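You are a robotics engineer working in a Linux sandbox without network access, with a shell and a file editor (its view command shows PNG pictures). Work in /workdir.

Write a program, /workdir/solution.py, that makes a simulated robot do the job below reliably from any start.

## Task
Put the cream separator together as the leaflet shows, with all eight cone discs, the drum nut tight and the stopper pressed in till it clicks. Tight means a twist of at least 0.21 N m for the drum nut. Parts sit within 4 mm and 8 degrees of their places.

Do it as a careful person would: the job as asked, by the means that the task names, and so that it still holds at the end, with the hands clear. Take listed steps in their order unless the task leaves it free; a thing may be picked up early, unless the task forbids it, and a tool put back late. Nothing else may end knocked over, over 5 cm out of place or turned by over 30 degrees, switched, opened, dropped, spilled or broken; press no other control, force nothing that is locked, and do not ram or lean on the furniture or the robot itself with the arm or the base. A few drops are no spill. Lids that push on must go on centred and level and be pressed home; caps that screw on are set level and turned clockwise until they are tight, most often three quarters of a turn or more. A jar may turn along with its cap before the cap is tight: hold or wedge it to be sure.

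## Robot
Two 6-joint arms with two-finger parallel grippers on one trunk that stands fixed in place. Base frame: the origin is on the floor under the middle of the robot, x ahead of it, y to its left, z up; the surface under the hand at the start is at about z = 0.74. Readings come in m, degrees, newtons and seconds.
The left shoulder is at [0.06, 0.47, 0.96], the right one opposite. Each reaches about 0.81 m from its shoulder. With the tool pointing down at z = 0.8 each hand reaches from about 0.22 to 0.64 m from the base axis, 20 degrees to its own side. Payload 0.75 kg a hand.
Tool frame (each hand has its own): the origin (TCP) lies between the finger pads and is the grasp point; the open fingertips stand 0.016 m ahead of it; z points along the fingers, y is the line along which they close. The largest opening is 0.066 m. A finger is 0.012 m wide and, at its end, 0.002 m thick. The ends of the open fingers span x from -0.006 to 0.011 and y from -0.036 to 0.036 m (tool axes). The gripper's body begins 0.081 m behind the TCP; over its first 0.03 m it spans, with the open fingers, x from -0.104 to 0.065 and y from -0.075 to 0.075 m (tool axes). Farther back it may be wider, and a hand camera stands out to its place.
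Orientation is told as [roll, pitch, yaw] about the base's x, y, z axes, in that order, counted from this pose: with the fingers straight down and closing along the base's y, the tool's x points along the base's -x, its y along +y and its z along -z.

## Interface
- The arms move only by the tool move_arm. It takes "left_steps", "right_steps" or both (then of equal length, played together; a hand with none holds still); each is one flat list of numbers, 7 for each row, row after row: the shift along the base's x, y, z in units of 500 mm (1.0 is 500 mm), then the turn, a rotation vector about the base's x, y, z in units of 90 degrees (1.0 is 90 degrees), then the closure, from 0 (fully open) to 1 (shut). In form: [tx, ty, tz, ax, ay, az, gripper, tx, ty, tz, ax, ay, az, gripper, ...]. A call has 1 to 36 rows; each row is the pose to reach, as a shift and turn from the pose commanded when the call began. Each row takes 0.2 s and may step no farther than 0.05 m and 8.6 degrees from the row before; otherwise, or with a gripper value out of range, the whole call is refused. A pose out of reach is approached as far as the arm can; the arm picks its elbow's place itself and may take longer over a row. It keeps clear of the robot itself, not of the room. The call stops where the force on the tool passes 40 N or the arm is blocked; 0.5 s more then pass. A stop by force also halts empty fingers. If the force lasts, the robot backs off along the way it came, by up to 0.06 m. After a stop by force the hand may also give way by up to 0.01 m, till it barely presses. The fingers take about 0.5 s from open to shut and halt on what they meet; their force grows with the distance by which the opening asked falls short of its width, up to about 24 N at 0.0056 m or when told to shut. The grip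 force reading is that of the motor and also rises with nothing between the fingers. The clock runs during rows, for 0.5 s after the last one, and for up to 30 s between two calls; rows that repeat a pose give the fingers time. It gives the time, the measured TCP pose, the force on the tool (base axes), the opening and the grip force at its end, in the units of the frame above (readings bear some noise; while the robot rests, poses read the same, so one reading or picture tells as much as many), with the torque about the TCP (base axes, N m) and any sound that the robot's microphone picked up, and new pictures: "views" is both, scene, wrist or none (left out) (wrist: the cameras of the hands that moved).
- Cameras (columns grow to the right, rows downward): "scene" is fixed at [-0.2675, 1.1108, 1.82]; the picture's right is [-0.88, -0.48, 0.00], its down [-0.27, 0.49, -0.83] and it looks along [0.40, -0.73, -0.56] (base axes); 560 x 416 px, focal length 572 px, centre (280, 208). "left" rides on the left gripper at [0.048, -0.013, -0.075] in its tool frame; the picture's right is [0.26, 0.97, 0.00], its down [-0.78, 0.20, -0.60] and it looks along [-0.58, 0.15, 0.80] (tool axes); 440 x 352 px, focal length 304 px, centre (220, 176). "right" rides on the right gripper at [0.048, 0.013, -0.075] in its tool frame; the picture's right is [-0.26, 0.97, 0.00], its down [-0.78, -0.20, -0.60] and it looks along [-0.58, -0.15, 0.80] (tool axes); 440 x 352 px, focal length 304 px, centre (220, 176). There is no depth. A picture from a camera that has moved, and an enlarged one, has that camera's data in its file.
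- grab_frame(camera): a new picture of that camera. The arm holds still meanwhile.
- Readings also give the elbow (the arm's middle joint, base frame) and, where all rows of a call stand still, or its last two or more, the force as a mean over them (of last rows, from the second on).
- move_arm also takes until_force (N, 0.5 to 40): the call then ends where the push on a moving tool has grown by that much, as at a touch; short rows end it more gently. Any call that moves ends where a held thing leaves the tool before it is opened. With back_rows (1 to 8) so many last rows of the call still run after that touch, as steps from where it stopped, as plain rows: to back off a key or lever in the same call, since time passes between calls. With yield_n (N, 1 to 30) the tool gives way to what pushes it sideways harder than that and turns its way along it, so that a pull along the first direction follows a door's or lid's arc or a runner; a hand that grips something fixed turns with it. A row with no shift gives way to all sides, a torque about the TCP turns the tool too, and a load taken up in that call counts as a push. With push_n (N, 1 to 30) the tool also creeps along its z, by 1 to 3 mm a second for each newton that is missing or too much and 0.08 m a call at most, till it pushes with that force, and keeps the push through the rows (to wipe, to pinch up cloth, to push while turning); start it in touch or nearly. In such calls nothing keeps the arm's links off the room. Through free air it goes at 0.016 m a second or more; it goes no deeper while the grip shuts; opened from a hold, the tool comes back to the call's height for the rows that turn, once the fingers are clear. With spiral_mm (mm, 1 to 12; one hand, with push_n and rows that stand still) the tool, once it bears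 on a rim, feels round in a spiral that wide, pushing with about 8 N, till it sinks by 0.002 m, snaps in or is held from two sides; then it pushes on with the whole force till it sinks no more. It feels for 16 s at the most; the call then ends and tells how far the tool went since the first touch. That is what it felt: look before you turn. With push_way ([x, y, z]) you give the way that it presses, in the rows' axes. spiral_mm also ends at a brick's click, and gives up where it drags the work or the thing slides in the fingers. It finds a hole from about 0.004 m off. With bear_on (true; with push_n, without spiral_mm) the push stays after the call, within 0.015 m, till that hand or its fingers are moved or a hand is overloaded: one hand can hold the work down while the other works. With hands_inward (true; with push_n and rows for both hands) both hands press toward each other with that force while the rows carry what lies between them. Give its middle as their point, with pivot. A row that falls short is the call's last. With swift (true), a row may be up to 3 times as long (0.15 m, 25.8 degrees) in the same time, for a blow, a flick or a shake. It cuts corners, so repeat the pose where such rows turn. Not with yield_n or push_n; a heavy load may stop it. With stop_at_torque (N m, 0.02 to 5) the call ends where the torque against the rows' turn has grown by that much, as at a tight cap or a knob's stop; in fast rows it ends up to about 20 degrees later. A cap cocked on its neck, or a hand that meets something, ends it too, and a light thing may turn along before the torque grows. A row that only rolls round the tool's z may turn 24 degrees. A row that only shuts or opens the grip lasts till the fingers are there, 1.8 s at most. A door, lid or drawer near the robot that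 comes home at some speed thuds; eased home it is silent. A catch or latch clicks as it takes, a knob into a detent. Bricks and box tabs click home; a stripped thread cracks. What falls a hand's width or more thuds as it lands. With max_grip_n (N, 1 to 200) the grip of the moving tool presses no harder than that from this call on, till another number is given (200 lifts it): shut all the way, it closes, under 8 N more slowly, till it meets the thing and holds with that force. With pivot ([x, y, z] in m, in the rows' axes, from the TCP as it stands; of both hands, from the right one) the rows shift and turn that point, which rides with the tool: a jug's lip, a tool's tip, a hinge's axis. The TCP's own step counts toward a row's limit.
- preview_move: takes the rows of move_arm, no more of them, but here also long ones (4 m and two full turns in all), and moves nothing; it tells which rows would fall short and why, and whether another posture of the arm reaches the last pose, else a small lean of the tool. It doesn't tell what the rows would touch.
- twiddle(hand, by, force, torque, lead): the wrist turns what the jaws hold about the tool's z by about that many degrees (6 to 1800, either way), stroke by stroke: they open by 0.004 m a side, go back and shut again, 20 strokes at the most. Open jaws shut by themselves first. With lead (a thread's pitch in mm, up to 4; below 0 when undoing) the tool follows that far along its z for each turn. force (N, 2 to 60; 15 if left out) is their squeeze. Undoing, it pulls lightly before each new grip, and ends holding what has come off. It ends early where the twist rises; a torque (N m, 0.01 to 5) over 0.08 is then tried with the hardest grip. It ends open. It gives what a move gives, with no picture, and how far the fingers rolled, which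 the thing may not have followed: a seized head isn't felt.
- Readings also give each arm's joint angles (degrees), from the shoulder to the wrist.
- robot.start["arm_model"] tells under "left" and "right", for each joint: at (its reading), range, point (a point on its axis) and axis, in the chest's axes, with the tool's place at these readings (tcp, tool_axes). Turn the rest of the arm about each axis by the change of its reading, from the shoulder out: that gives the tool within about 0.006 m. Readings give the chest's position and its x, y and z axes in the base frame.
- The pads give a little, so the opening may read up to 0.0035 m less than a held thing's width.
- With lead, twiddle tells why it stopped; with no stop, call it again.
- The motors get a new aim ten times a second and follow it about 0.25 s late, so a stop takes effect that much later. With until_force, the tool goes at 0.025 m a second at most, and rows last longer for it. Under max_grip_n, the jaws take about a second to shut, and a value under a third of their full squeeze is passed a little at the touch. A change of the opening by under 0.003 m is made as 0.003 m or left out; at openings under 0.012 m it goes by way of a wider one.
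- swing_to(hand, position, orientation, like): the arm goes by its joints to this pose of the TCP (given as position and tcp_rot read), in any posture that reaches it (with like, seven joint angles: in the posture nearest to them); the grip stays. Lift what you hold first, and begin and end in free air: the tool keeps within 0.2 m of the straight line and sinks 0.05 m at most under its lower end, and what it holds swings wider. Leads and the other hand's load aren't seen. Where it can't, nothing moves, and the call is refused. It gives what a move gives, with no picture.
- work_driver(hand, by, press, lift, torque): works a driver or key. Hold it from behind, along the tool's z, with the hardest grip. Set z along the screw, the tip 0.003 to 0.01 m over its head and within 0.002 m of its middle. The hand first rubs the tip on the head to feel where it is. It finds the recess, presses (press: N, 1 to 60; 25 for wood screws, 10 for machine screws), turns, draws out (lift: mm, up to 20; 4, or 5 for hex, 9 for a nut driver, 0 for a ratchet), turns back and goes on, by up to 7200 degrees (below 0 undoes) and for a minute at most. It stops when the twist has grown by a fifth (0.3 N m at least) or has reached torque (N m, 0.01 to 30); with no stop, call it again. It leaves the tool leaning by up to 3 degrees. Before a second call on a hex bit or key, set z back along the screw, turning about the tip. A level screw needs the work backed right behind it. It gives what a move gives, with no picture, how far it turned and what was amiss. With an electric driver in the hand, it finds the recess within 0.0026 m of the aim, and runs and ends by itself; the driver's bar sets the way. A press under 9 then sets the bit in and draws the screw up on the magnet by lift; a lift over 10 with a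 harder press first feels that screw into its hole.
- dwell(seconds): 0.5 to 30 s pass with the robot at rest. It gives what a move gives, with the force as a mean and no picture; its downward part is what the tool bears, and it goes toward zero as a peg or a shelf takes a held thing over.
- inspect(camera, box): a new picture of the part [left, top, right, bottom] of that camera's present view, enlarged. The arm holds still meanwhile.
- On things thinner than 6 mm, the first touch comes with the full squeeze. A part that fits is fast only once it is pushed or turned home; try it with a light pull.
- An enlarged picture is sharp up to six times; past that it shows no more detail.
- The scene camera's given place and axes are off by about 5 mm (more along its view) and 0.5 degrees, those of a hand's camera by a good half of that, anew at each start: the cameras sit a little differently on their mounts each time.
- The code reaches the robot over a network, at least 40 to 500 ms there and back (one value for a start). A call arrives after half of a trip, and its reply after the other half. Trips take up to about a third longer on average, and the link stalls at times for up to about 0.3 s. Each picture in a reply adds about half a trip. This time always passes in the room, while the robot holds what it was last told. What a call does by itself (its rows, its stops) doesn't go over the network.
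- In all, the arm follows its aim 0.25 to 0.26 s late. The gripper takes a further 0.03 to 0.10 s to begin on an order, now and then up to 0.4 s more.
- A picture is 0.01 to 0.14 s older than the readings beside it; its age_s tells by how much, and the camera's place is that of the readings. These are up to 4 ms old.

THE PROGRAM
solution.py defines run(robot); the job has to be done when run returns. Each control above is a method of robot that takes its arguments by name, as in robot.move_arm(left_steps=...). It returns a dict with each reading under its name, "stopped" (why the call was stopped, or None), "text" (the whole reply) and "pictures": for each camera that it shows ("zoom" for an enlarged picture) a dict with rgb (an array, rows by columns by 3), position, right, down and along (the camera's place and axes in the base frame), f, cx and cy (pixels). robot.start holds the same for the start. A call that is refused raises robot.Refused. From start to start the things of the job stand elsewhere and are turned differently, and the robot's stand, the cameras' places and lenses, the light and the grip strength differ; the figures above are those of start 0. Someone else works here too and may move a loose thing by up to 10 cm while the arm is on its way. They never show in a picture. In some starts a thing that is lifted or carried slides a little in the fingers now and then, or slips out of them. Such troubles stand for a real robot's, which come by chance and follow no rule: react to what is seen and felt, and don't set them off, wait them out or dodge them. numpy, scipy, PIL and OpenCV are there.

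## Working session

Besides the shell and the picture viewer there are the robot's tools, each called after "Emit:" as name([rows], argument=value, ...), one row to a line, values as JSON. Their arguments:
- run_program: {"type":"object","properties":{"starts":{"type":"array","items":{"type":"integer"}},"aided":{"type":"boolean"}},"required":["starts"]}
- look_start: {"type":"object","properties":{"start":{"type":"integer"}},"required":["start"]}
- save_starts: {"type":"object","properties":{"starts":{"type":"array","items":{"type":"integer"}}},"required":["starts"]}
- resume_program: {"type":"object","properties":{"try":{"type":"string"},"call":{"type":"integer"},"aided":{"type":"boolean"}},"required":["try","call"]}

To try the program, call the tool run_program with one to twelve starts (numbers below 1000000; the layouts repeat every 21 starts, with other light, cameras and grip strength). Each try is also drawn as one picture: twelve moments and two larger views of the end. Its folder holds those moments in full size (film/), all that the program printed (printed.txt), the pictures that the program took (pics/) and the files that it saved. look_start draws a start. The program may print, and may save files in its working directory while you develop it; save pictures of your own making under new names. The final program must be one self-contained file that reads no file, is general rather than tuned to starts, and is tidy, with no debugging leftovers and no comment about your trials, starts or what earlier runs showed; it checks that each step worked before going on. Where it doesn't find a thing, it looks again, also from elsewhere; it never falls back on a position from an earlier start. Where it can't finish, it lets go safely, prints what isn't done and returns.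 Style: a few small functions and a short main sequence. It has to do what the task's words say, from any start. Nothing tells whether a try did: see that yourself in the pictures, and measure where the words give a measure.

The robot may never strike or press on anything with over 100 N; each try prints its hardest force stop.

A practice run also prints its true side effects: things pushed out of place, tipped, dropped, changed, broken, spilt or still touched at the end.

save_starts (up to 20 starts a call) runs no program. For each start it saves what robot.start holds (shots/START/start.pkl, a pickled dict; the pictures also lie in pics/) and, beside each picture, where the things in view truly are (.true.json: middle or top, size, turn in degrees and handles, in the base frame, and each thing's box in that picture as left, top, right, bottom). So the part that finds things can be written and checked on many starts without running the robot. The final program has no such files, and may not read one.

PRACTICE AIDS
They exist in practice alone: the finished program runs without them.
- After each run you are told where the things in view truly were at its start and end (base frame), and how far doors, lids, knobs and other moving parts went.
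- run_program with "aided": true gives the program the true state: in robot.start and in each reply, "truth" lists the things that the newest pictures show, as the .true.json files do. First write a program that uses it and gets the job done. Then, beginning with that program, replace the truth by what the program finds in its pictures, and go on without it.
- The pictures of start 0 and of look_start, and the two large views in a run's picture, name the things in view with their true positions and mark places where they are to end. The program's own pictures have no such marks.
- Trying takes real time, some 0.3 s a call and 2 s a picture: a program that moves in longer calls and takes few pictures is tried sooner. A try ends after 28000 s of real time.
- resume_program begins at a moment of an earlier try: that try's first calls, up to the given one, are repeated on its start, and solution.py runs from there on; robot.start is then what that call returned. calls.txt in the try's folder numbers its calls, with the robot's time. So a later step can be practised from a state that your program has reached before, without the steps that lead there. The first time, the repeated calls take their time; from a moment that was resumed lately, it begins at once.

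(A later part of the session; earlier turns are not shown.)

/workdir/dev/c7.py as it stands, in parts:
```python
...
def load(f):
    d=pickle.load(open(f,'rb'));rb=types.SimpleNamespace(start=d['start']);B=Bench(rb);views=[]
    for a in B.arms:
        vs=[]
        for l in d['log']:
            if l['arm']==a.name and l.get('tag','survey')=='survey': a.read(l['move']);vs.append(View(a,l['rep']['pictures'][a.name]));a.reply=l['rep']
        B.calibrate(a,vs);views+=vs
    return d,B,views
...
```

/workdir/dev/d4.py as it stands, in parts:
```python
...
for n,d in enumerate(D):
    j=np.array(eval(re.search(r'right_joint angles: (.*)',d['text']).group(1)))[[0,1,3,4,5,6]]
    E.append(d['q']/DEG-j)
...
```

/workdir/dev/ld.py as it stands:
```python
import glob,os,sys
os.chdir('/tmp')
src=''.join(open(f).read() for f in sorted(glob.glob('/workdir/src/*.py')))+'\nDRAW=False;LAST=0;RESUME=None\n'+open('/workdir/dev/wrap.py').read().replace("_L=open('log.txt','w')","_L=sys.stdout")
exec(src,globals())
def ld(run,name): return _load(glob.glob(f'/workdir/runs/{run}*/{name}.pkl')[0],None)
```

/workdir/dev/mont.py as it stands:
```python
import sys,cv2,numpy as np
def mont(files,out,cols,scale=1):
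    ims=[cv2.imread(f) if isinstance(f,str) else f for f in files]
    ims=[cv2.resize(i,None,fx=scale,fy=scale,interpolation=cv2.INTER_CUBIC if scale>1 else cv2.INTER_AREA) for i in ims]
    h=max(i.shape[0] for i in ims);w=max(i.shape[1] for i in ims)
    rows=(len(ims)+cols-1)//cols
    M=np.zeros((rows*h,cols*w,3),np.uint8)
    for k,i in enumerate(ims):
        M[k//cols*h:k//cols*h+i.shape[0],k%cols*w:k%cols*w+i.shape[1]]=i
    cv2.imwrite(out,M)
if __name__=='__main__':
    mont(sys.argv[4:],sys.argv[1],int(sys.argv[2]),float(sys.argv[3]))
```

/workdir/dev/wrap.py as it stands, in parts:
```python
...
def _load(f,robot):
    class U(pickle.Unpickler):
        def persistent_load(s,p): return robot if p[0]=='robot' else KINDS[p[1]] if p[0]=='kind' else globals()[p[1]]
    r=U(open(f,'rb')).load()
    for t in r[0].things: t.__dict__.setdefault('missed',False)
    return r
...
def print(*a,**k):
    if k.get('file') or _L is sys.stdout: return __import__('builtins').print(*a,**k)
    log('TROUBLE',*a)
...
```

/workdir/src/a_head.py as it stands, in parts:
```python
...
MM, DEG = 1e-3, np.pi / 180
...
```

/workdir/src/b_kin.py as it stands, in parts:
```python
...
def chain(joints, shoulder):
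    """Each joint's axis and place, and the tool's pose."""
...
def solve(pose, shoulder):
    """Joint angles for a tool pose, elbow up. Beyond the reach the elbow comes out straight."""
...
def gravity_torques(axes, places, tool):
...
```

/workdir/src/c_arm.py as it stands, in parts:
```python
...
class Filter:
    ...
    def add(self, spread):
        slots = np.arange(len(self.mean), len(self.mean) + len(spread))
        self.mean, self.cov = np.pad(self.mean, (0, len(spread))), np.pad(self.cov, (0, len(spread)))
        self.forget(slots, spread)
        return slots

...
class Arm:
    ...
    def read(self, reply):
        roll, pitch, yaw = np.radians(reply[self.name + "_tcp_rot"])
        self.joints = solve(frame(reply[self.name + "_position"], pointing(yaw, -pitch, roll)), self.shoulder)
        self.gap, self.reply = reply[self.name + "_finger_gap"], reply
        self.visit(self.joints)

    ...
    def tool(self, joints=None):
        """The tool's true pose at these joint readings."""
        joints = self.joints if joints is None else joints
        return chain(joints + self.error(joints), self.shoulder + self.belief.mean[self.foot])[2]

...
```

Emit:
run_program(starts=[0,4,29,2], aided=true)

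```text
start 0: the program ran to its end; ended at 254 s after 109 calls; force stops 0; side effects: none; picture: runs/035_start0/film.png
truly, at the start (base frame, m): drum base middle [0.257, -0.197, 0.787], turned -101.0 degrees; sealing ring middle [0.329, -0.301, 0.754], turned -83.0 degrees; disc carrier middle [0.436, -0.054, 0.769], turned -20.0 degrees; cone disc middle [0.239, 0.172, 0.771], turned -88.0 degrees; cone disc middle [0.243, 0.086, 0.771], turned -88.0 degrees; cone disc middle [0.246, 0.0, 0.771], turned -88.0 degrees; cone disc middle [0.25, -0.086, 0.771], turned -88.0 degrees; cone disc middle [0.325, 0.175, 0.771], turned -88.0 degrees; cone disc middle [0.329, 0.089, 0.771], turned -88.0 degrees; cone disc middle [0.332, 0.003, 0.771], turned -88.0 degrees; cone disc middle [0.336, -0.083, 0.771], turned -88.0 degrees; necked top disc middle [0.615, -0.008, 0.759], turned -7.0 degrees; drum hood middle [0.486, 0.125, 0.777], turned -179.0 degrees; skim milk spout middle [0.352, -0.483, 0.779], turned 139.0 degrees; cream spout middle [0.707, -0.306, 0.756], turned 31.0 degrees; float chamber middle [0.38, -0.819, 0.76], turned -28.0 degrees
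truly, at the end (base frame, m): drum base middle [0.257, -0.197, 0.787], turned -101.0 degrees; sealing ring middle [0.329, -0.301, 0.754], turned -83.0 degrees; disc carrier middle [0.436, -0.054, 0.769], turned -20.0 degrees; cone disc middle [0.239, 0.172, 0.771], turned -88.0 degrees; cone disc middle [0.243, 0.086, 0.771], turned -88.0 degrees; cone disc middle [0.246, 0.0, 0.771], turned -88.0 degrees; cone disc middle [0.25, -0.086, 0.771], turned -88.0 degrees; cone disc middle [0.325, 0.175, 0.771], turned -88.0 degrees; cone disc middle [0.329, 0.089, 0.771], turned -88.0 degrees; cone disc middle [0.332, 0.003, 0.771], turned -88.0 degrees; cone disc middle [0.336, -0.083, 0.771], turned -88.0 degrees; necked top disc middle [0.615, -0.008, 0.759], turned -7.0 degrees; drum hood middle [0.486, 0.125, 0.777], turned -179.0 degrees; skim milk spout middle [0.352, -0.483, 0.779], turned 139.0 degrees; cream spout middle [0.707, -0.306, 0.756], turned 31.0 degrees; float chamber middle [0.38, -0.819, 0.76], turned -28.0 degrees

start 4: the program ran to its end; ended at 478 s after 233 calls; force stops 1, the hardest at 40 N; side effects: none; picture: runs/035_start4/film.png
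truly, at the start (base frame, m): drum base middle [0.311, -0.202, 0.787], turned 31.0 degrees; sealing ring middle [0.33, -0.334, 0.754], turned -89.0 degrees; disc carrier middle [0.597, -0.036, 0.769], turned 110.0 degrees; cone disc middle [0.262, 0.218, 0.771], turned -94.0 degrees; cone disc middle [0.256, 0.132, 0.771], turned -94.0 degrees; cone disc middle [0.25, 0.046, 0.771], turned -94.0 degrees; cone disc middle [0.244, -0.039, 0.771], turned -94.0 degrees; cone disc middle [0.348, 0.212, 0.771], turned -94.0 degrees; cone disc middle [0.342, 0.126, 0.771], turned -94.0 degrees; cone disc middle [0.336, 0.04, 0.771], turned -94.0 degrees; cone disc middle [0.33, -0.046, 0.771], turned -94.0 degrees; necked top disc middle [0.637, -0.193, 0.759], turned 158.0 degrees; drum hood middle [0.581, 0.193, 0.777], turned 161.0 degrees; skim milk spout middle [0.284, -0.502, 0.779], turned -80.0 degrees; cream spout middle [0.481, -0.45, 0.756], turned -62.0 degrees; float chamber middle [0.404, -0.785, 0.76], turned 153.0 degrees
truly, at the end (base frame, m): drum base middle [0.311, -0.202, 0.787], turned 31.0 degrees; sealing ring middle [0.33, -0.334, 0.754], turned -89.0 degrees; disc carrier middle [0.597, -0.036, 0.769], turned 110.0 degrees; cone disc middle [0.262, 0.218, 0.771], turned -94.0 degrees; cone disc middle [0.256, 0.132, 0.771], turned -94.0 degrees; cone disc middle [0.348, 0.212, 0.771], turned -94.0 degrees; cone disc middle [0.342, 0.126, 0.771], turned -94.0 degrees; cone disc middle [0.336, 0.04, 0.771], turned -94.0 degrees; cone disc middle [0.33, -0.046, 0.771], turned -94.0 degrees; drum hood middle [0.581, 0.193, 0.777], turned 161.0 degrees; skim milk spout middle [0.284, -0.502, 0.779], turned -80.0 degrees; cream spout middle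 [0.481, -0.45, 0.756], turned -62.0 degrees; float chamber middle [0.404, -0.785, 0.76], turned 153.0 degrees; milk float middle [0.458, -0.059, 0.749], turned 30.0 degrees; milk tank middle [0.629, -0.705, 0.785], turned 156.0 degrees; drum nut middle [0.58, -0.316, 0.746], turned 42.0 degrees

start 29: the program ran to its end; ended at 484 s after 226 calls; force stops 1, the hardest at 40 N; side effects: none; picture: runs/035_start29/film.png
truly, at the start (base frame, m): drum base middle [0.315, -0.116, 0.787], turned -99.0 degrees; sealing ring middle [0.271, -0.215, 0.754], turned -88.0 degrees; disc carrier middle [0.632, -0.179, 0.769], turned -62.0 degrees; cone disc middle [0.248, 0.249, 0.771], turned -89.0 degrees; cone disc middle [0.249, 0.163, 0.771], turned -89.0 degrees; cone disc middle [0.251, 0.077, 0.771], turned -89.0 degrees; cone disc middle [0.334, 0.251, 0.771], turned -89.0 degrees; cone disc middle [0.335, 0.165, 0.771], turned -89.0 degrees; cone disc middle [0.337, 0.079, 0.771], turned -89.0 degrees; cone disc middle [0.339, -0.007, 0.771], turned -89.0 degrees; necked top disc middle [0.556, 0.006, 0.759], turned -94.0 degrees; drum hood middle [0.487, 0.137, 0.777], turned -108.0 degrees; skim milk spout middle [0.278, -0.362, 0.779], turned -91.0 degrees; cream spout middle [0.435, -0.373, 0.756], turned -82.0 degrees; float chamber middle [0.39, -0.578, 0.76], turned -34.0 degrees; milk float middle [0.599, 0.128, 0.749], turned -141.0 degrees
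truly, at the end (base frame, m): drum base middle [0.315, -0.116, 0.787], turned -99.0 degrees; sealing ring middle [0.271, -0.215, 0.754], turned -88.0 degrees; disc carrier middle [0.632, -0.179, 0.769], turned -62.0 degrees; cone disc middle [0.248, 0.249, 0.771], turned -89.0 degrees; cone disc middle [0.249, 0.163, 0.771], turned -89.0 degrees; cone disc middle [0.251, 0.077, 0.771], turned -89.0 degrees; cone disc middle [0.253, -0.009, 0.771], turned -89.0 degrees; cone disc middle [0.334, 0.251, 0.771], turned -89.0 degrees; cone disc middle [0.335, 0.165, 0.771], turned -89.0 degrees; cone disc middle [0.337, 0.079, 0.771], turned -89.0 degrees; cone disc middle [0.339, -0.007, 0.771], turned -89.0 degrees; necked top disc middle [0.556, 0.006, 0.759], turned -94.0 degrees; drum hood middle [0.487, 0.137, 0.777], turned -108.0 degrees; skim milk spout middle [0.278, -0.362, 0.779], turned -91.0 degrees; cream spout middle [0.435, -0.373, 0.756], turned -82.0 degrees; float chamber middle [0.39, -0.578, 0.76], turned -34.0 degrees

start 2: the program ran to its end; ended at 251 s after 134 calls; force stops 0; side effects: none; picture: runs/035_start2/film.png
truly, at the start (base frame, m): drum base middle [0.341, 0.004, 0.787], turned -39.0 degrees; sealing ring middle [0.26, -0.132, 0.754], turned -63.0 degrees; disc carrier middle [0.544, 0.066, 0.769], turned 147.0 degrees; cone disc middle [0.28, 0.397, 0.771], turned -94.0 degrees; cone disc middle [0.275, 0.311, 0.771], turned -94.0 degrees; cone disc middle [0.269, 0.225, 0.771], turned -94.0 degrees; cone disc middle [0.263, 0.139, 0.771], turned -94.0 degrees; cone disc middle [0.366, 0.391, 0.771], turned -94.0 degrees; cone disc middle [0.36, 0.305, 0.771], turned -94.0 degrees; cone disc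 middle [0.355, 0.219, 0.771], turned -94.0 degrees; cone disc middle [0.349, 0.134, 0.771], turned -94.0 degrees; necked top disc middle [0.501, 0.335, 0.759], turned 169.0 degrees; drum hood middle [0.478, 0.207, 0.777], turned 137.0 degrees; skim milk spout middle [0.285, -0.318, 0.779], turned -97.0 degrees; cream spout middle [0.476, -0.224, 0.756], turned -102.0 degrees; float chamber middle [0.449, -0.445, 0.76], turned 170.0 degrees
truly, at the end (base frame, m): drum base middle [0.341, 0.004, 0.787], turned -39.0 degrees; sealing ring middle [0.26, -0.132, 0.754], turned -63.0 degrees; disc carrier middle [0.544, 0.066, 0.769], turned 147.0 degrees; cone disc middle [0.28, 0.397, 0.771], turned -94.0 degrees; cone disc middle [0.275, 0.311, 0.771], turned -94.0 degrees; cone disc middle [0.269, 0.225, 0.771], turned -94.0 degrees; cone disc middle [0.263, 0.139, 0.771], turned -94.0 degrees; cone disc middle [0.366, 0.391, 0.771], turned -94.0 degrees; cone disc middle [0.36, 0.305, 0.771], turned -94.0 degrees; cone disc middle [0.355, 0.219, 0.771], turned -94.0 degrees; cone disc middle [0.349, 0.134, 0.771], turned -94.0 degrees; necked top disc middle [0.501, 0.335, 0.759], turned 169.0 degrees; drum hood middle [0.478, 0.207, 0.777], turned 137.0 degrees; skim milk spout middle [0.285, -0.318, 0.779], turned -97.0 degrees; cream spout middle [0.476, -0.224, 0.756], turned -102.0 degrees; float chamber middle [0.449, -0.445, 0.76], turned 170.0 degrees
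```

```bash
cd /workdir && for s in 0 4 29 2; do echo == $s; sed -n '/MOVE stopper/,$p' runs/035_start$s/log.txt | grep -v "settle\|  go \|grip 66\|straight" | sed -e 's/  */ /g' -e 's/\[ /[/g' | cut -c1-150 | head -42; done
```

```text
== 0
[49] MOVE stopper [0.556, -0.421, 0.744] right cost 0.6 tilt -20 side 1 az 36 204 to bowl [0.645, -0.622]
[52] look r free sup 0.86/242 ch [0.3 -0.2 -0.3 -0. -0.2 -0.1] stopper rel [81.9 -171.1 4.1] lean [-0.2 0. ] | 
[55] look r free sup 0.94/259 ch [-0.3 0.3 0.2 0. -0.1 -0.1] stopper rel [81.5 -170.8 4.3] lean [-0.3 0. ] | 
[59] grip 0.0 -> 22.4 24.6 moved [0.5 -0.2 0.2]
[61] look r held sup 0.83/164 ch [0.8 0.9 1.9 -0.4 0.9 -0.1] stopper rel [79.6 -170.3 52.4] lean [0.7 0.1] | 
[64] look r held sup 0.90/144 ch [-2.3 -1. -0.5 0.6 -1.3 0.1] stopper rel [169.4 -372.5 106.1] lean [1.6 -0.1] | 
[77] look r held sup 0.85/150 ch [0.3 0.6 0.2 -0.4 0.2 -0.1] stopper rel [172.5 -373. 34.8] lean [-0.6 0.4] | bowl:0.39/278/2
[85] look r held sup 0.87/158 ch [0.6 0.3 0.3 -0.2 0.4 -0. ] stopper rel [170.8 -372.2 20.9] lean [-0.4 0.2] | 
[86] PUSH 8 [0.6394, -0.6239, 0.8526] [-6.1, 2.1, 10.3] 0.0224 []
[86] level 13.7 aside [3.6 0.5 0. ]
[87] PUSH 12 [0.6421, -0.6232, 0.852] [-1.2, 0.5, 13.5] 0.0224 []
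[87] level 13.3 aside [7.8 1.7 0. ]
[88] PUSH 15 [0.6452, -0.6222, 0.8513] [2.6, -0.1, 16.0] 0.0224 []
[88] level 12.7 aside [11.9 2.5 0. ]
[89] PUSH 17 [0.6457, -0.6225, 0.8512] [3.1, -2.4, 18.8] 0.0226 []
[89] level 12.6 aside [12.8 2.1 0. ]
[90] PUSH 19 [0.6462, -0.623, 0.8509] [1.9, 0.4, 19.7] 0.0226 []
[90] level 12.4 aside [13.8 1.5 0. ]
[91] PUSH 21 [0.647, -0.6237, 0.8503] [-1.0, -0.4, 21.1] 0.0227 []
[91] level 11.8 aside [15. 0.6 0. ]
[92] PUSH 23 [0.6478, -0.6247, 0.8492] [-4.2, 1.2, 24.6] 0.0228 []
[92] level 10.8 aside [16.4 -0.4 0. ]
[93] PUSH 25 [0.6488, -0.6261, 0.8369] [4.5, -0.1, 19.6] 0.0202 []
[93] level -1.5 aside [17.5 -2.3 -0. ]
[95] look r held sup 0.41/105 ch [-7.5 -1.5 -6.7 1.2 -4.3 -1.8] stopper rel [200.3 -382.7 -2.6] lean [-4. 3.1] | 
[97] TEXT right hand out of reach, approached as far as the arm can: row 1 (row 1: the arm can't take that pose from this posture; short by 0.0 m and 
[97] grip 29.2 -> 29.6 0.0 moved [1.2 1.3 0.8]
[101] look r free sup 0.44/293 ch [1.5 -2.2 -0. 4.7 13.2 -0. ] stopper rel [172.7 -374.7 17. ] lean [13.2 -4.7] | bowl:0.06/474/12
[101] MOVED True stopper rel [172.7 -374.7 17. ] lean [13.2 -4.7] yaw 168 aside 3.4 over 1.4
[103] look r free sup 0.46/264 ch [-0.3 -0.7 -0.7 -0.2 0.4 0.2] stopper rel [172.5 -375.4 16.3] lean [13.6 -4.5] | bowl:0.04/518/1
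[105] look r free sup 0.49/262 ch [0. 0.1 -0.6 -0.1 0.2 0. ] stopper rel [172.5 -375.3 15.7] lean [13.7 -4.4] | bowl:0.03/526/0
== 4
[49] MOVE stopper [0.614, -0.443, 0.745] right cost 0.5 tilt 10 side 1 az 24 336 to bowl [0.608, -0.699]
[52] look r free sup 0.80/325 ch [-0. -0.1 -0.3 -0. 0.1 0. ] stopper rel [143.9 -193.8 4.3] lean [0.1 0. ] | 
[62] look r free sup 0.77/352 ch [0.1 -0.4 0.1 -0. -0.3 0. ] stopper rel [144. -194.1 4.4] lean [-0.2 0.1] | 
[67] grip 0.0 -> 22.3 32.8 moved [0.9 -0.3 -0. ]
[69] look r held sup 0.48/304 ch [3.2 -0.4 4.8 0.7 -0. -0.4] stopper rel [138.5 -197.6 46. ] lean [0.2 1. ] | 
[71] look r held sup 0.88/304 ch [-2.3 -0.4 7. -0.2 -0.5 0.1] stopper rel [139.5 -450.6 106.5] lean [-0.5 -0.1] | 
[88] look r held sup 0.82/304 ch [0.4 0.1 0.7 -0.1 0.5 0. ] stopper rel [138. -449.1 32.9] lean [0.3 -0.3] | 
[99] look r held sup 0.81/268 ch [0. 0.7 0.1 -0.5 0.2 0.1] stopper rel [136.6 -449.6 19.4] lean [0.2 -0.7] | 
[100] PUSH 8 [0.6142, -0.702, 0.8662] [14.5, -5.7, 5.7] 0.0217 []
[100] level 14.1 aside [4.7 -2.4 0. ]
[102] look r held sup 0.72/278 ch [11.7 0.4 -2.8 -0.2 6.9 0.3] stopper rel [141.3 -451.5 13.7] lean [2.9 -2. ] | bowl:0.45/316/0
[103] grip 31.7 -> 31.7 0.1 moved [-0.8 -0.2 -1.3]
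[104] look r free sup 0.77/360 ch [-0.8 0.4 0.8 -2.3 -3.3 0.1] stopper rel [139.1 -451.3 13.2] lean [-0.1 0.3] | 
[107] look r free sup 0.79/339 ch [-0.1 0.3 -0.3 0.2 0.1 -0. ] stopper rel [138.9 -450.9 12.9] lean [-0. 0.1] | 
[108] grip 8.0 -> 7.4 0.1 moved [1. -0. -0.6]
[115] PUSH 8 [0.6149, -0.7007, 0.8718] [9.6, -5.1, 14.1] 0.0074 []
[115] tip [0.5 0.2 116.1]
[116] PUSH 12 [0.6152, -0.7007, 0.8717] [11.2, -5.4, 14.3] 0.0074 []
[116] tip [0.9 0.2 116. ]
[117] PUSH 15 [0.6162, -0.7012, 0.8712] [10.5, -5.5, 17.1] 0.0074 []
[117] tip [2. -0.4 115.4]
[118] PUSH 17 [0.6165, -0.7015, 0.871] [4.3, -2.6, 18.2] 0.0074 []
[118] tip [2.3 -0.7 115.2]
[119] PUSH 19 [0.6166, -0.7017, 0.8709] [-15.9, 5.0, 17.6] 0.0074 []
[119] tip [2.5 -1. 115.1]
[120] PUSH 21 [0.6174, -0.7021, 0.8709] [8.3, -4.2, 25.1] 0.0074 []
[120] tip [3.4 -1.4 115. ]
[121] PUSH 23 [0.6177, -0.7024, 0.8707] [-1.3, -0.6, 27.2] 0.0074 []
[121] tip [3.8 -1.8 114.8]
[122] PUSH 25 [0.6178, -0.7027, 0.8706] [1.9, -2.7, 29.5] 0.0073 []
[122] tip [3.9 -2.1 114.7]
[123] PUSH 28 [0.6182, -0.7032, 0.8706] [0.2, -1.1, 30.8] 0.0073 []
[123] tip [4.4 -2.6 114.7]
[125] STOPPED stopped in row 1 (right hand): the force on the tool passed its limit at 40 N (the readings are from after the stop); the commanded pose
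[125] TEXT stops so far: 1, the hardest at 40 N | stopped in row 1 (right hand): the force on the tool passed its limit at 40 N (the readings are from
[125] TROUBLE the right arm stopped: stopped in row 1 (right hand): the force on the tool passed its limit at 40 N (the readings are from after the st
[126] TEXT stops so far: 1, the hardest at 40 N
[130] look r free sup 0.59/262 ch [1.9 0.6 -3.1 4.8 10.7 -0.1] stopper rel [140.6 -449.5 13.9] lean [10.7 -4.8] | bowl:0.03/507/4
[130] SEARCH stopper [0.611, -0.699, 0.754]
[138] likeness [0.734, -0.918, 0.745] 0.24
[191] likeness [0.635, -0.223, 0.74] 0.21
[191] likeness [0.635, -0.225, 0.745] 0.23
== 29
[49] MOVE stopper [0.693, -0.282, 0.745] right cost 0.8 tilt -30 side 1 az 228 192 to bowl [0.676, -0.663]
[52] look r free sup 0.98/180 ch [-0.7 -0.4 -0.4 0. -0. 0. ] stopper rel [219.4 -132.9 4.1] lean [-0. 0.] | carr:0.49/622/3
[57] look r free sup 0.97/180 ch [-0.2 -0.2 0.1 -0.1 -0.1 0. ] stopper rel [219.2 -133.1 4.2] lean [-0.1 0.1] | carr:0.47/423/2
[60] grip 0.0 -> 22.4 30.0 moved [-0.3 -0. -0.1]
[62] look r held sup 0.91/120 ch [0.3 -0.2 0.5 -0. 0.3 -0. ] stopper rel [218. -134.4 51.2] lean [-0.1 -0. ] | 
[64] look r held sup 0.96/120 ch [0.7 0.1 0.7 -0. 0.6 -0. ] stopper rel [204.6 -513.2 113.1] lean [-0.6 -0.2] | 
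[80] look r held sup 0.94/120 ch [0.9 -0.1 0.6 0.1 0.6 0. ] stopper rel [204.6 -514.3 32.1] lean [-0.8 -0. ] | 
[91] look r held sup 0.93/124 ch [2.5 0.7 1.2 -0.6 1.6 0.2] stopper rel [205.9 -514.3 23.2] lean [-1.8 -0.1] | 
[92] PUSH 8 [0.6705, -0.6679, 0.8504] [-0.1, -0.2, 8.5] 0.0224 []
[92] level 11.2 aside [5.4 -0.4 0. ]
[94] look r held sup 0.92/132 ch [4.3 -0.9 2.2 0.5 2.3 0.4] stopper rel [219.6 -511.9 12.6] lean [-5.8 -1. ] | 
[95] grip 32.4 -> 32.3 0.0 moved [-0.8 0.4 -0.4]
[96] look r free sup 0.60/275 ch [-0.7 0.1 0.9 0.2 -2.5 -0. ] stopper rel [217.5 -511.6 13. ] lean [-8.1 -1.3] | 
[100] look r free sup 0.55/334 ch [-0.5 0.1 -0.8 0.5 1.6 0.1] stopper rel [216.9 -511.6 12.2] lean [-6.5 -1.8] | bowl:0.47/642/5
[101] grip 8.0 -> 8.6 0.1 moved [0.6 0.1 -0.5]
[108] PUSH 8 [0.6264, -0.6484, 0.8359] [6.2, -2.3, -0.6] 0.0086 []
[108] tip [-51.5 15.5 80.9]
[109] PUSH 12 [0.6283, -0.649, 0.8148] [2.3, -0.9, 3.0] 0.0086 []
[109] tip [-49.3 14.9 59.7]
[110] PUSH 15 [0.6278, -0.6489, 0.7791] [3.2, -0.6, 3.0] 0.0086 []
[110] tip [-49.9 15.1 23.9]
[111] PUSH 17 [0.6314, -0.6502, 0.7674] [-12.2, 3.6, 17.5] 0.0086 []
[111] tip [-46. 13.9 12.1]
[112] PUSH 19 [0.6319, -0.6504, 0.7673] [-17.2, 6.8, 20.0] 0.0086 []
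[112] tip [-45.5 13.7 12. ]
[113] PUSH 21 [0.6325, -0.6505, 0.7672] [-7.3, 1.7, 22.0] 0.0086 []
[113] tip [-44.8 13.6 11.9]
[114] PUSH 23 [0.6334, -0.651, 0.7673] [-19.1, 6.3, 25.5] 0.0086 []
[114] tip [-43.9 13.1 12. ]
[115] PUSH 25 [0.6351, -0.6515, 0.7672] [-13.3, 3.9, 27.6] 0.0086 []
[115] tip [-42.1 12.6 11.9]
[116] PUSH 28 [0.6369, -0.6521, 0.767] [-16.1, 4.9, 31.4] 0.0086 []
[116] tip [-40.1 12. 11.7]
[117] STOPPED stopped in row 2 (right hand): the force on the tool passed its limit at 40 N (the readings are from after the stop); the commanded pose
[117] TEXT right hand out of reach, approached as far as the arm can: row 1 (row 1: joint 2 at its end (1 is at the shoulder); short by 0.026 m and 2.
[117] TROUBLE the right arm stopped: stopped in row 2 (right hand): the force on the tool passed its limit at 40 N (the readings are from after the st
[118] TEXT stops so far: 1, the hardest at 40 N
[122] look r free sup 0.64/265 ch [0.6 1.1 -3.8 3.7 7.8 -0.2] stopper rel [204.6 -512.1 13.2] lean [7.8 -3.8] | bowl:0.32/554/22
[122] SEARCH stopper [0.678, -0.661, 0.753]
[184] likeness [0.786, -0.084, 0.74] 0.2
[184] likeness [0.259, -0.862, 0.745] 0.21
[184] likeness [0.77, -0.092, 0.752] 0.21
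== 2
[49] MOVE stopper [0.627, -0.236, 0.745] right cost 0.5 tilt 10 side 1 az 24 0 to bowl [0.653, -0.484]
[52] look r free sup 0.79/334 ch [0. 1. -0.3 -0.4 0. 0.4] stopper rel [140.8 -173.7 4.3] lean [-0. 0.4] | 
[62] look r free sup 0.74/356 ch [0.2 0.1 0.3 -0.3 -0.3 -1.9] stopper rel [141. -173.5 4.6] lean [-0.3 0.8] | 
[68] grip 0.0 -> 22.2 32.8 moved [-0. 0. -0.]
[70] look r held sup 0.76/270 ch [-1.2 0.2 -0.2 -0.2 -0.9 0. ] stopper rel [125. -180.3 50.6] lean [-0.6 0.4] | 
[72] look r held sup 0.89/270 ch [-0.4 -0.2 0.1 0.1 -0.3 -0. ] stopper rel [168.5 -415.7 112.9] lean [-0.3 -0.1] | 
[86] look r held sup 0.85/270 ch [0.2 0.1 0.1 -0. 0.1 0. ] stopper rel [169.2 -425.6 33.9] lean [0.1 0.3] | 
[99] look r held sup 0.77/249 ch [-0.8 0.4 0.2 -0.2 -0.5 0. ] stopper rel [168. -423.5 20.4] lean [-0.4 -0.1] | 
[100] PUSH 8 [0.6529, -0.4702, 0.8516] [12.7, -1.0, 11.0] 0.0222 []
[100] level 13.6 aside [5.1 0.1 0. ]
[102] look r held sup 0.73/267 ch [8.6 -0.7 -1.8 0.4 5.9 0. ] stopper rel [170.5 -423.9 13.8] lean [3.1 0.5] | 
[103] grip 32.2 -> 32.4 0.1 moved [0.1 0.5 0.1]
[104] look r free sup 0.76/372 ch [-0.7 0.1 0.2 -1. -3. -0.2] stopper rel [169.7 -423.2 14.1] lean [0.1 1.3] | 
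[107] look r free sup 0.77/344 ch [-0.1 -0.1 -0.1 0. -0.2 -0.1] stopper rel [169.6 -423.3 14. ] lean [-0. 1.3] | 
[108] grip 8.0 -> 8.6 0.2 moved [-0.7 0. -3.4]
[112] PUSH 8 [0.655, -0.469, 0.8719] [13.2, -0.8, 12.2] 0.0086 []
[112] tip [4.2 2.3 116. ]
[113] PUSH 12 [0.6559, -0.4689, 0.8716] [-4.0, -0.5, 11.7] 0.0086 []
[113] tip [5.2 2.4 115.7]
[114] PUSH 15 [0.6581, -0.4688, 0.8714] [9.9, -1.0, 17.1] 0.0086 []
[114] tip [7.7 2.5 115.4]
[115] PUSH 17 [0.6596, -0.4687, 0.8714] [3.0, 0.0, 19.7] 0.0086 []
[115] tip [9.3 2.6 115.4]
[116] PUSH 19 [0.6601, -0.4687, 0.8712] [7.6, -0.7, 23.0] 0.0086 []
[116] tip [9.9 2.6 115.2]
[117] PUSH 21 [0.6602, -0.4686, 0.8711] [11.3, -1.0, 25.0] 0.0086 []
[117] tip [10.1 2.7 115.1]
[118] PUSH 23 [0.6604, -0.4685, 0.871] [9.2, -0.2, 25.4] 0.0086 []
[118] tip [10.3 2.8 115. ]
[119] PUSH 25 [0.6609, -0.4686, 0.8709] [12.8, 0.2, 29.0] 0.0086 []
[119] tip [10.9 2.7 114.9]
[120] PUSH 28 [0.6612, -0.4686, 0.8708] [11.4, -0.5, 32.5] 0.0086 []
[120] tip [11.2 2.7 114.8]
[126] look r free sup 0.81/273 ch [0.4 0.1 -3.8 -1.1 0.4 -0.1] stopper rel [169.9 -423. 13.1] lean [0.4 1.1] | 
[126] MOVED True stopper rel [169.9 -423. 13.1] lean [0.4 1.1] yaw -24 aside 0.5 over -3.7
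[128] look r free sup 0.79/282 ch [0.5 -0.1 -0.4 -0.1 -0. 0.7] stopper rel [170.4 -423.1 12.7] lean [0.4 1.3] | 
[130] look r free sup 0.76/286 ch [0.4 -0. 0. 0. -0.3 0.5] stopper rel [170.8 -423.1 12.8] lean [0.1 1.3] | 
```

```bash
cd /workdir && python3 - <<'E'
exec(open('/workdir/dev/ld.py').read())
import json
for run,ns in (('035_start2',(62,70,99,102,104,126)),('033_start4',(271,282,288,290))):
  for n in ns:
    b,arm,*_=ld(run,f'v_{n:04d}')
    print(run,n,(arm.tool()[:3,3]-arm.reply['right_position']).round(4).tolist(),[(t['name'],t['centre'],t['foot_top_z'],t['tilt']) for t in arm.reply['truth'] if any(k in t['name'] for k in('stop','tank','tap','plug'))],len(arm.reply['truth']))
names=set()
for f in glob.glob('/workdir/shots/*/pics/*.true.json')+glob.glob('/workdir/shots/*/*.true.json'):
    d=json.load(open(f))
    for t in (d if isinstance(d,list) else d.get('things',[])): names.add(t['name'])
print(names)
E
ls runs/035_start2/; ls dev; ls pics | head
```

```text
035_start2 62 [0.0117, -0.0124, 0.0004] [] 16
035_start2 70 [0.0121, -0.0127, 0.0001] [] 16
035_start2 99 [0.0067, -0.014, -0.0001] [] 16
035_start2 102 [0.0071, -0.014, 0.0001] [] 16
035_start2 104 [0.0071, -0.0142, 0.0002] [] 16
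035_start2 126 [0.0082, -0.0126, 0.0001] [] 16
033_start4 271 [-0.0036, -0.0001, 0.0005] [] 16
033_start4 282 [-0.0037, -0.0003, 0.0002] [] 16
033_start4 288 [-0.0037, 0.0, 0.0003] [] 16
033_start4 290 [-0.0036, 0.0004, 0.0021] [] 16
{'drum base', 'sealing ring', 'necked top disc', 'cream spout', 'skim milk spout', 'disc carrier', 'drum hood', 'float chamber', 'milk float', 'cone disc'}
calls.txt
ck_0.pkl
film
film.png
log.txt
look_0049.jpg
look_0052.jpg
look_0062.jpg
look_0070.jpg
look_0072.jpg
look_0086.jpg
look_0099.jpg
look_0102.jpg
look_0104.jpg
look_0107.jpg
look_0126.jpg
look_0128.jpg
look_0130.jpg
pics
printed.txt
sag.pkl
solution.py
tour.pkl
v_0049.pkl
v_0052.pkl
v_0062.pkl
v_0070.pkl
v_0072.pkl
v_0086.pkl
v_0099.pkl
v_0102.pkl
v_0104.pkl
v_0107.pkl
v_0126.pkl
v_0128.pkl
v_0130.pkl
a1.py
a2.py
a3.py
a4.py
a5.py
a6.py
a7.py
a8.py
a9.py
b1.py
b2.py
c1.py
c2.py
c3.py
c4.py
c5.py
c6.py
c7.py
c8.py
cams0.pkl
cup.py
cup2.py
d1.py
d2.py
d3.py
d4.py
dry.py
dv.py
dw.py
e1.py
e2.py
e3.py
e4.py
e5.py
e6.py
explib.py
geo.py
ld.py
lf.py
lg.sh
m.png
m2.png
m3.png
maps.py
mk.sh
mont.py
off.py
poses1.pkl
r1.py
r2.py
r3.py
r4.py
r5.py
r6.py
r7.py
r8.py
r9.py
refit.py
sf.py
shape.py
shape2.py
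sub.py
sv.py
t1.py
th1.npy
top.py
wrap.py
```

```bash
cd /workdir && python3 dev/mont.py dev/m.png 3 0.5 runs/033_start4/look_0288.jpg runs/033_start4/look_0290.jpg runs/033_start4/look_0423.jpg runs/035_start2/look_0099.jpg runs/035_start2/look_0126.jpg runs/035_start2/look_0072.jpg; ls runs | head -30; ls runs/00[1-4]*/pics | head -60; cat runs/033_start4/printed.txt | head
```

```text
002_start1
003_start1
004_start1
005_start1
006_start1
007_start0
007_start10
007_start13
007_start2
008_start1
009_start0
010_start0
011_start0
012_start0
013_start0
014_start0
015_start0
016_start0
017_start0
018_start0
019_start0
020_start0
021_start0
022_start0
023_start3
023_start4
024_start0
025_start0
025_start5
025_start6
runs/002_start1/pics:
000_left.json
000_left.png
000_right.json
000_right.png
000_scene.json
000_scene.png

runs/003_start1/pics:
000_left.json
000_left.png
000_right.json
000_right.png
000_scene.json
000_scene.png
001_zoom.json
001_zoom.png
002_zoom.json
002_zoom.png
003_zoom.json
003_zoom.png
004_zoom.json
004_zoom.png
005_zoom.json
005_zoom.png
006_zoom.json
006_zoom.png
007_zoom.json
007_zoom.png
008_zoom.json
008_zoom.png
009_zoom.json
009_zoom.png

runs/004_start1/pics:
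000_left.json
000_left.png
000_right.json
000_right.png
000_scene.json
000_scene.png
002_right.json
002_right.png
061_right.json
061_right.png
062_right.json
062_right.png
063_right.json
063_right.png
065_right.json
065_right.png
066_right.json
066_right.png
067_right.json
067_right.png
069_right.json
069_right.png
070_right.json
070_right.png
071_right.json
```

View /workdir/dev/m.png

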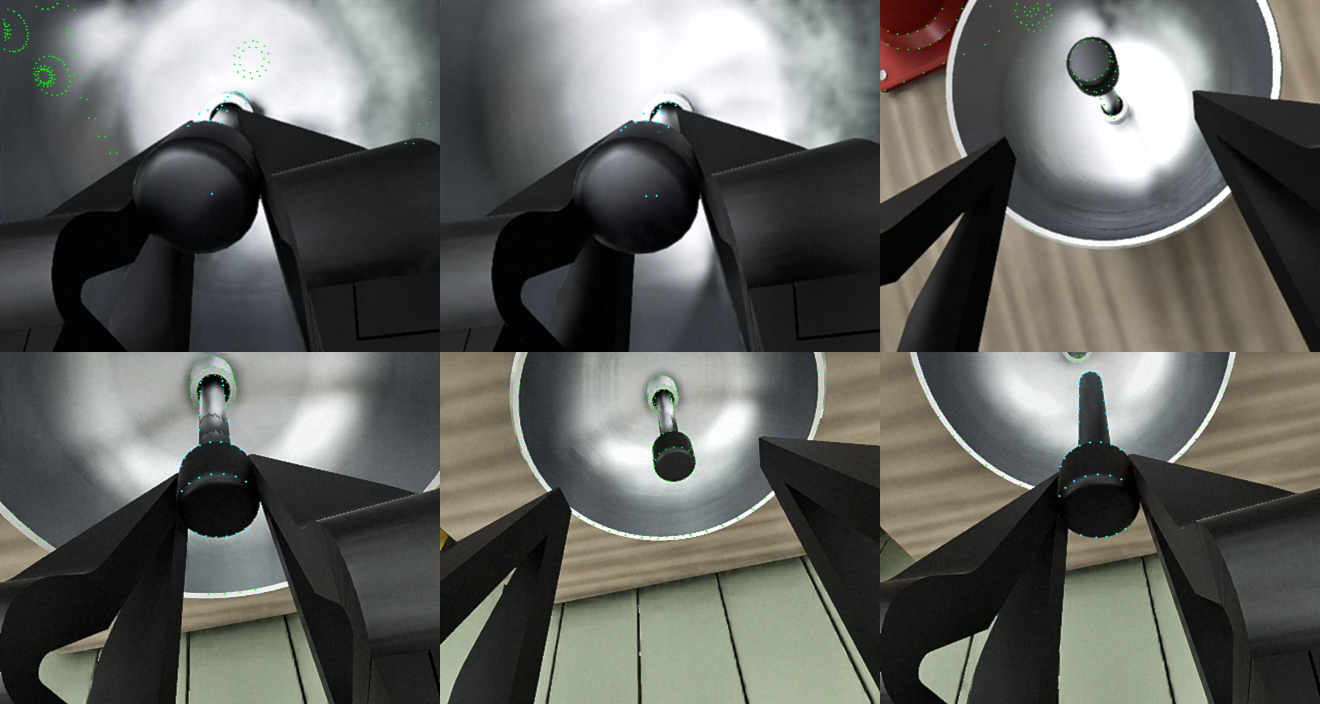

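```bash
cd /workdir && cat > /tmp/t3.py <<'E'
exec(open('/workdir/dev/ld.py').read())
for run in ('033_start4','033_start0','035_start2','035_start29','031_start28'):
    D=[]
    for f in sorted(glob.glob(f'/workdir/runs/{run}/v_*.pkl')):
        try: b,arm,*_=_load(f,None)
        except Exception as e: continue
        if arm.name!='right': continue
        ax,pl,tool=chain(arm.joints,arm.shoulder)
        J=np.hstack([np.cross(ax,tool[:3,3]-pl),ax])
        tau=J@np.concatenate([arm.reply['right_ft_force'],arm.reply['right_moment']])
        D.append([(solve(arm.aim,arm.shoulder)-arm.joints)/DEG,tau,gravity_torques(ax,pl,tool)])
    D=np.array(D);print(run,len(D))
    for j in range(6):
        A=np.column_stack([D[:,1,j],D[:,2,j],np.ones(len(D))]);y=D[:,0,j];w=np.ones(len(y))
        for _ in range(5):
            c=np.linalg.lstsq(A*w[:,None],y*w,rcond=None)[0];w=1/(1+((y-A@c)/.1)**2)**.5
        print('  ',j,np.round(c,3).tolist(),'res',round(np.median(np.abs(y-A@c)),3),'tau sd',round(D[:,1,j].std(),2))
E
python3 /tmp/t3.py
```

```text
033_start4 87
   0 [-0.152, 0.0, 0.162] res 0.309 tau sd 0.88
   1 [0.293, -0.625, 2.965] res 1.208 tau sd 2.92
   2 [-0.436, -4.435, 11.89] res 3.355 tau sd 2.98
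   3 [-0.902, 6.154, 0.036] res 0.297 tau sd 0.54
   4 [-0.098, -20.706, 4.282] res 4.243 tau sd 2.3
   5 [3.347, 0.0, 2.045] res 2.559 tau sd 0.16
033_start0 79
   0 [-0.198, 0.0, -0.034] res 0.157 tau sd 0.54
   1 [-0.396, -2.654, 22.085] res 3.491 tau sd 1.62
   2 [0.087, 3.218, -13.487] res 1.416 tau sd 2.39
   3 [-0.315, -3.133, 0.114] res 0.248 tau sd 0.2
   4 [-0.212, -0.864, 0.206] res 0.642 tau sd 1.76
   5 [-1.53, 0.0, 0.037] res 0.286 tau sd 0.09
035_start2 13
   0 [-0.515, 0.0, -0.032] res 0.044 tau sd 0.34
   1 [-0.004, 1.233, -12.937] res 0.458 tau sd 2.29
   2 [0.125, 11.299, -45.439] res 0.894 tau sd 3.44
   3 [-0.298, 12.96, 0.587] res 0.067 tau sd 0.11
   4 [-0.637, 10.564, 0.309] res 1.739 tau sd 2.74
   5 [-3.471, 0.0, 0.003] res 0.148 tau sd 0.08
035_start29 11
   0 [0.313, 0.0, 0.168] res 0.075 tau sd 0.31
   1 [0.242, 0.527, -5.654] res 0.491 tau sd 2.15
   2 [-0.493, 18.725, -77.784] res 1.318 tau sd 2.43
   3 [-0.211, 3.846, 0.46] res 0.084 tau sd 0.22
   4 [-0.192, -23.669, 6.142] res 0.594 tau sd 2.01
   5 [-3.96, 0.0, 0.487] res 0.358 tau sd 0.07
031_start28 12
   0 [-0.702, 0.0, 0.086] res 0.111 tau sd 0.26
   1 [-0.305, -0.288, 0.285] res 0.235 tau sd 2.2
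   2 [-0.111, 0.317, -1.544] res 0.169 tau sd 1.86
   3 [-0.704, -7.08, -0.056] res 0.163 tau sd 0.22
   4 [-0.119, -4.561, 0.044] res 0.414 tau sd 1.17
   5 [-2.487, 0.0, -0.087] res 0.234 tau sd 0.12
```

```bash
cd /workdir && cat > /tmp/t3.py <<'E'
exec(open('/workdir/dev/ld.py').read())
D=[]
for run,last in (('033_start4',282),('033_start0',351),('035_start2',99),('035_start29',91),('035_start0',85),('035_start4',99),('033_start29',156)):
    for f in sorted(glob.glob(f'/workdir/runs/{run}/v_*.pkl')):
        if int(f[-8:-4])>last: continue
        b,arm,*_=_load(f,None)
        if arm.name!='right': continue
        ax,pl,tool=chain(arm.joints,arm.shoulder)
        J=np.hstack([np.cross(ax,tool[:3,3]-pl),ax])
        tau=J@np.concatenate([arm.reply['right_ft_force'],arm.reply['right_moment']])
        D.append([(solve(arm.aim,arm.shoulder)-arm.joints)/DEG,tau,gravity_torques(ax,pl,tool),arm.slack/DEG,(np.array(arm.reply['right_joint angles'])[[0,1,3,4,5,6]]*[-1,1,1,-1,1,-1])-arm.joints/DEG])
D=np.array(D);print(len(D))
for j in range(6):
    A=np.column_stack([D[:,1,j],D[:,2,j],np.ones(len(D))]);y=D[:,0,j];w=np.ones(len(y))
    for _ in range(9):
        c=np.linalg.lstsq(A*w[:,None],y*w,rcond=None)[0];w=1/(1+((y-A@c)/.1)**2)**.5
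    print('  ',j,np.round(c,3).tolist(),'res',round(np.median(np.abs(y-A@c)),3),'tau sd',round(D[:,1,j].std(),2),'lead sd',round(y.std(),2),'slack',round(D[:,3,j].mean(),2),round(D[:,3,j].std(),2),'jerr',round(np.median(np.abs(D[:,4,j])),2))
import matplotlib;matplotlib.use('Agg');import matplotlib.pyplot as P
f,a=P.subplots(2,3,figsize=(13,7))
for j in range(6): a.flat[j].scatter(D[:,1,j],D[:,0,j],c=D[:,2,j],s=8)
P.savefig('/workdir/dev/m.png')
E
python3 /tmp/t3.py 2>&1 | tail -8
```

```text
   3 [-0.418, 0.08, 0.17] res 0.189 tau sd 0.18 lead sd 0.29 slack 0.14 0.28 jerr 5.49
   4 [-0.031, -0.107, -0.0] res 0.307 tau sd 1.83 lead sd 0.44 slack 0.09 0.45 jerr 0.07
   5 [-2.737, 0.0, -0.028] res 0.194 tau sd 0.1 lead sd 0.38 slack -0.04 0.28 jerr 59.29
Traceback (most recent call last):
  File "/tmp/t3.py", line 18, in <module>
    import matplotlib;matplotlib.use('Agg');import matplotlib.pyplot as P
    ^^^^^^^^^^^^^^^^^
ModuleNotFoundError: No module named 'matplotlib'
```

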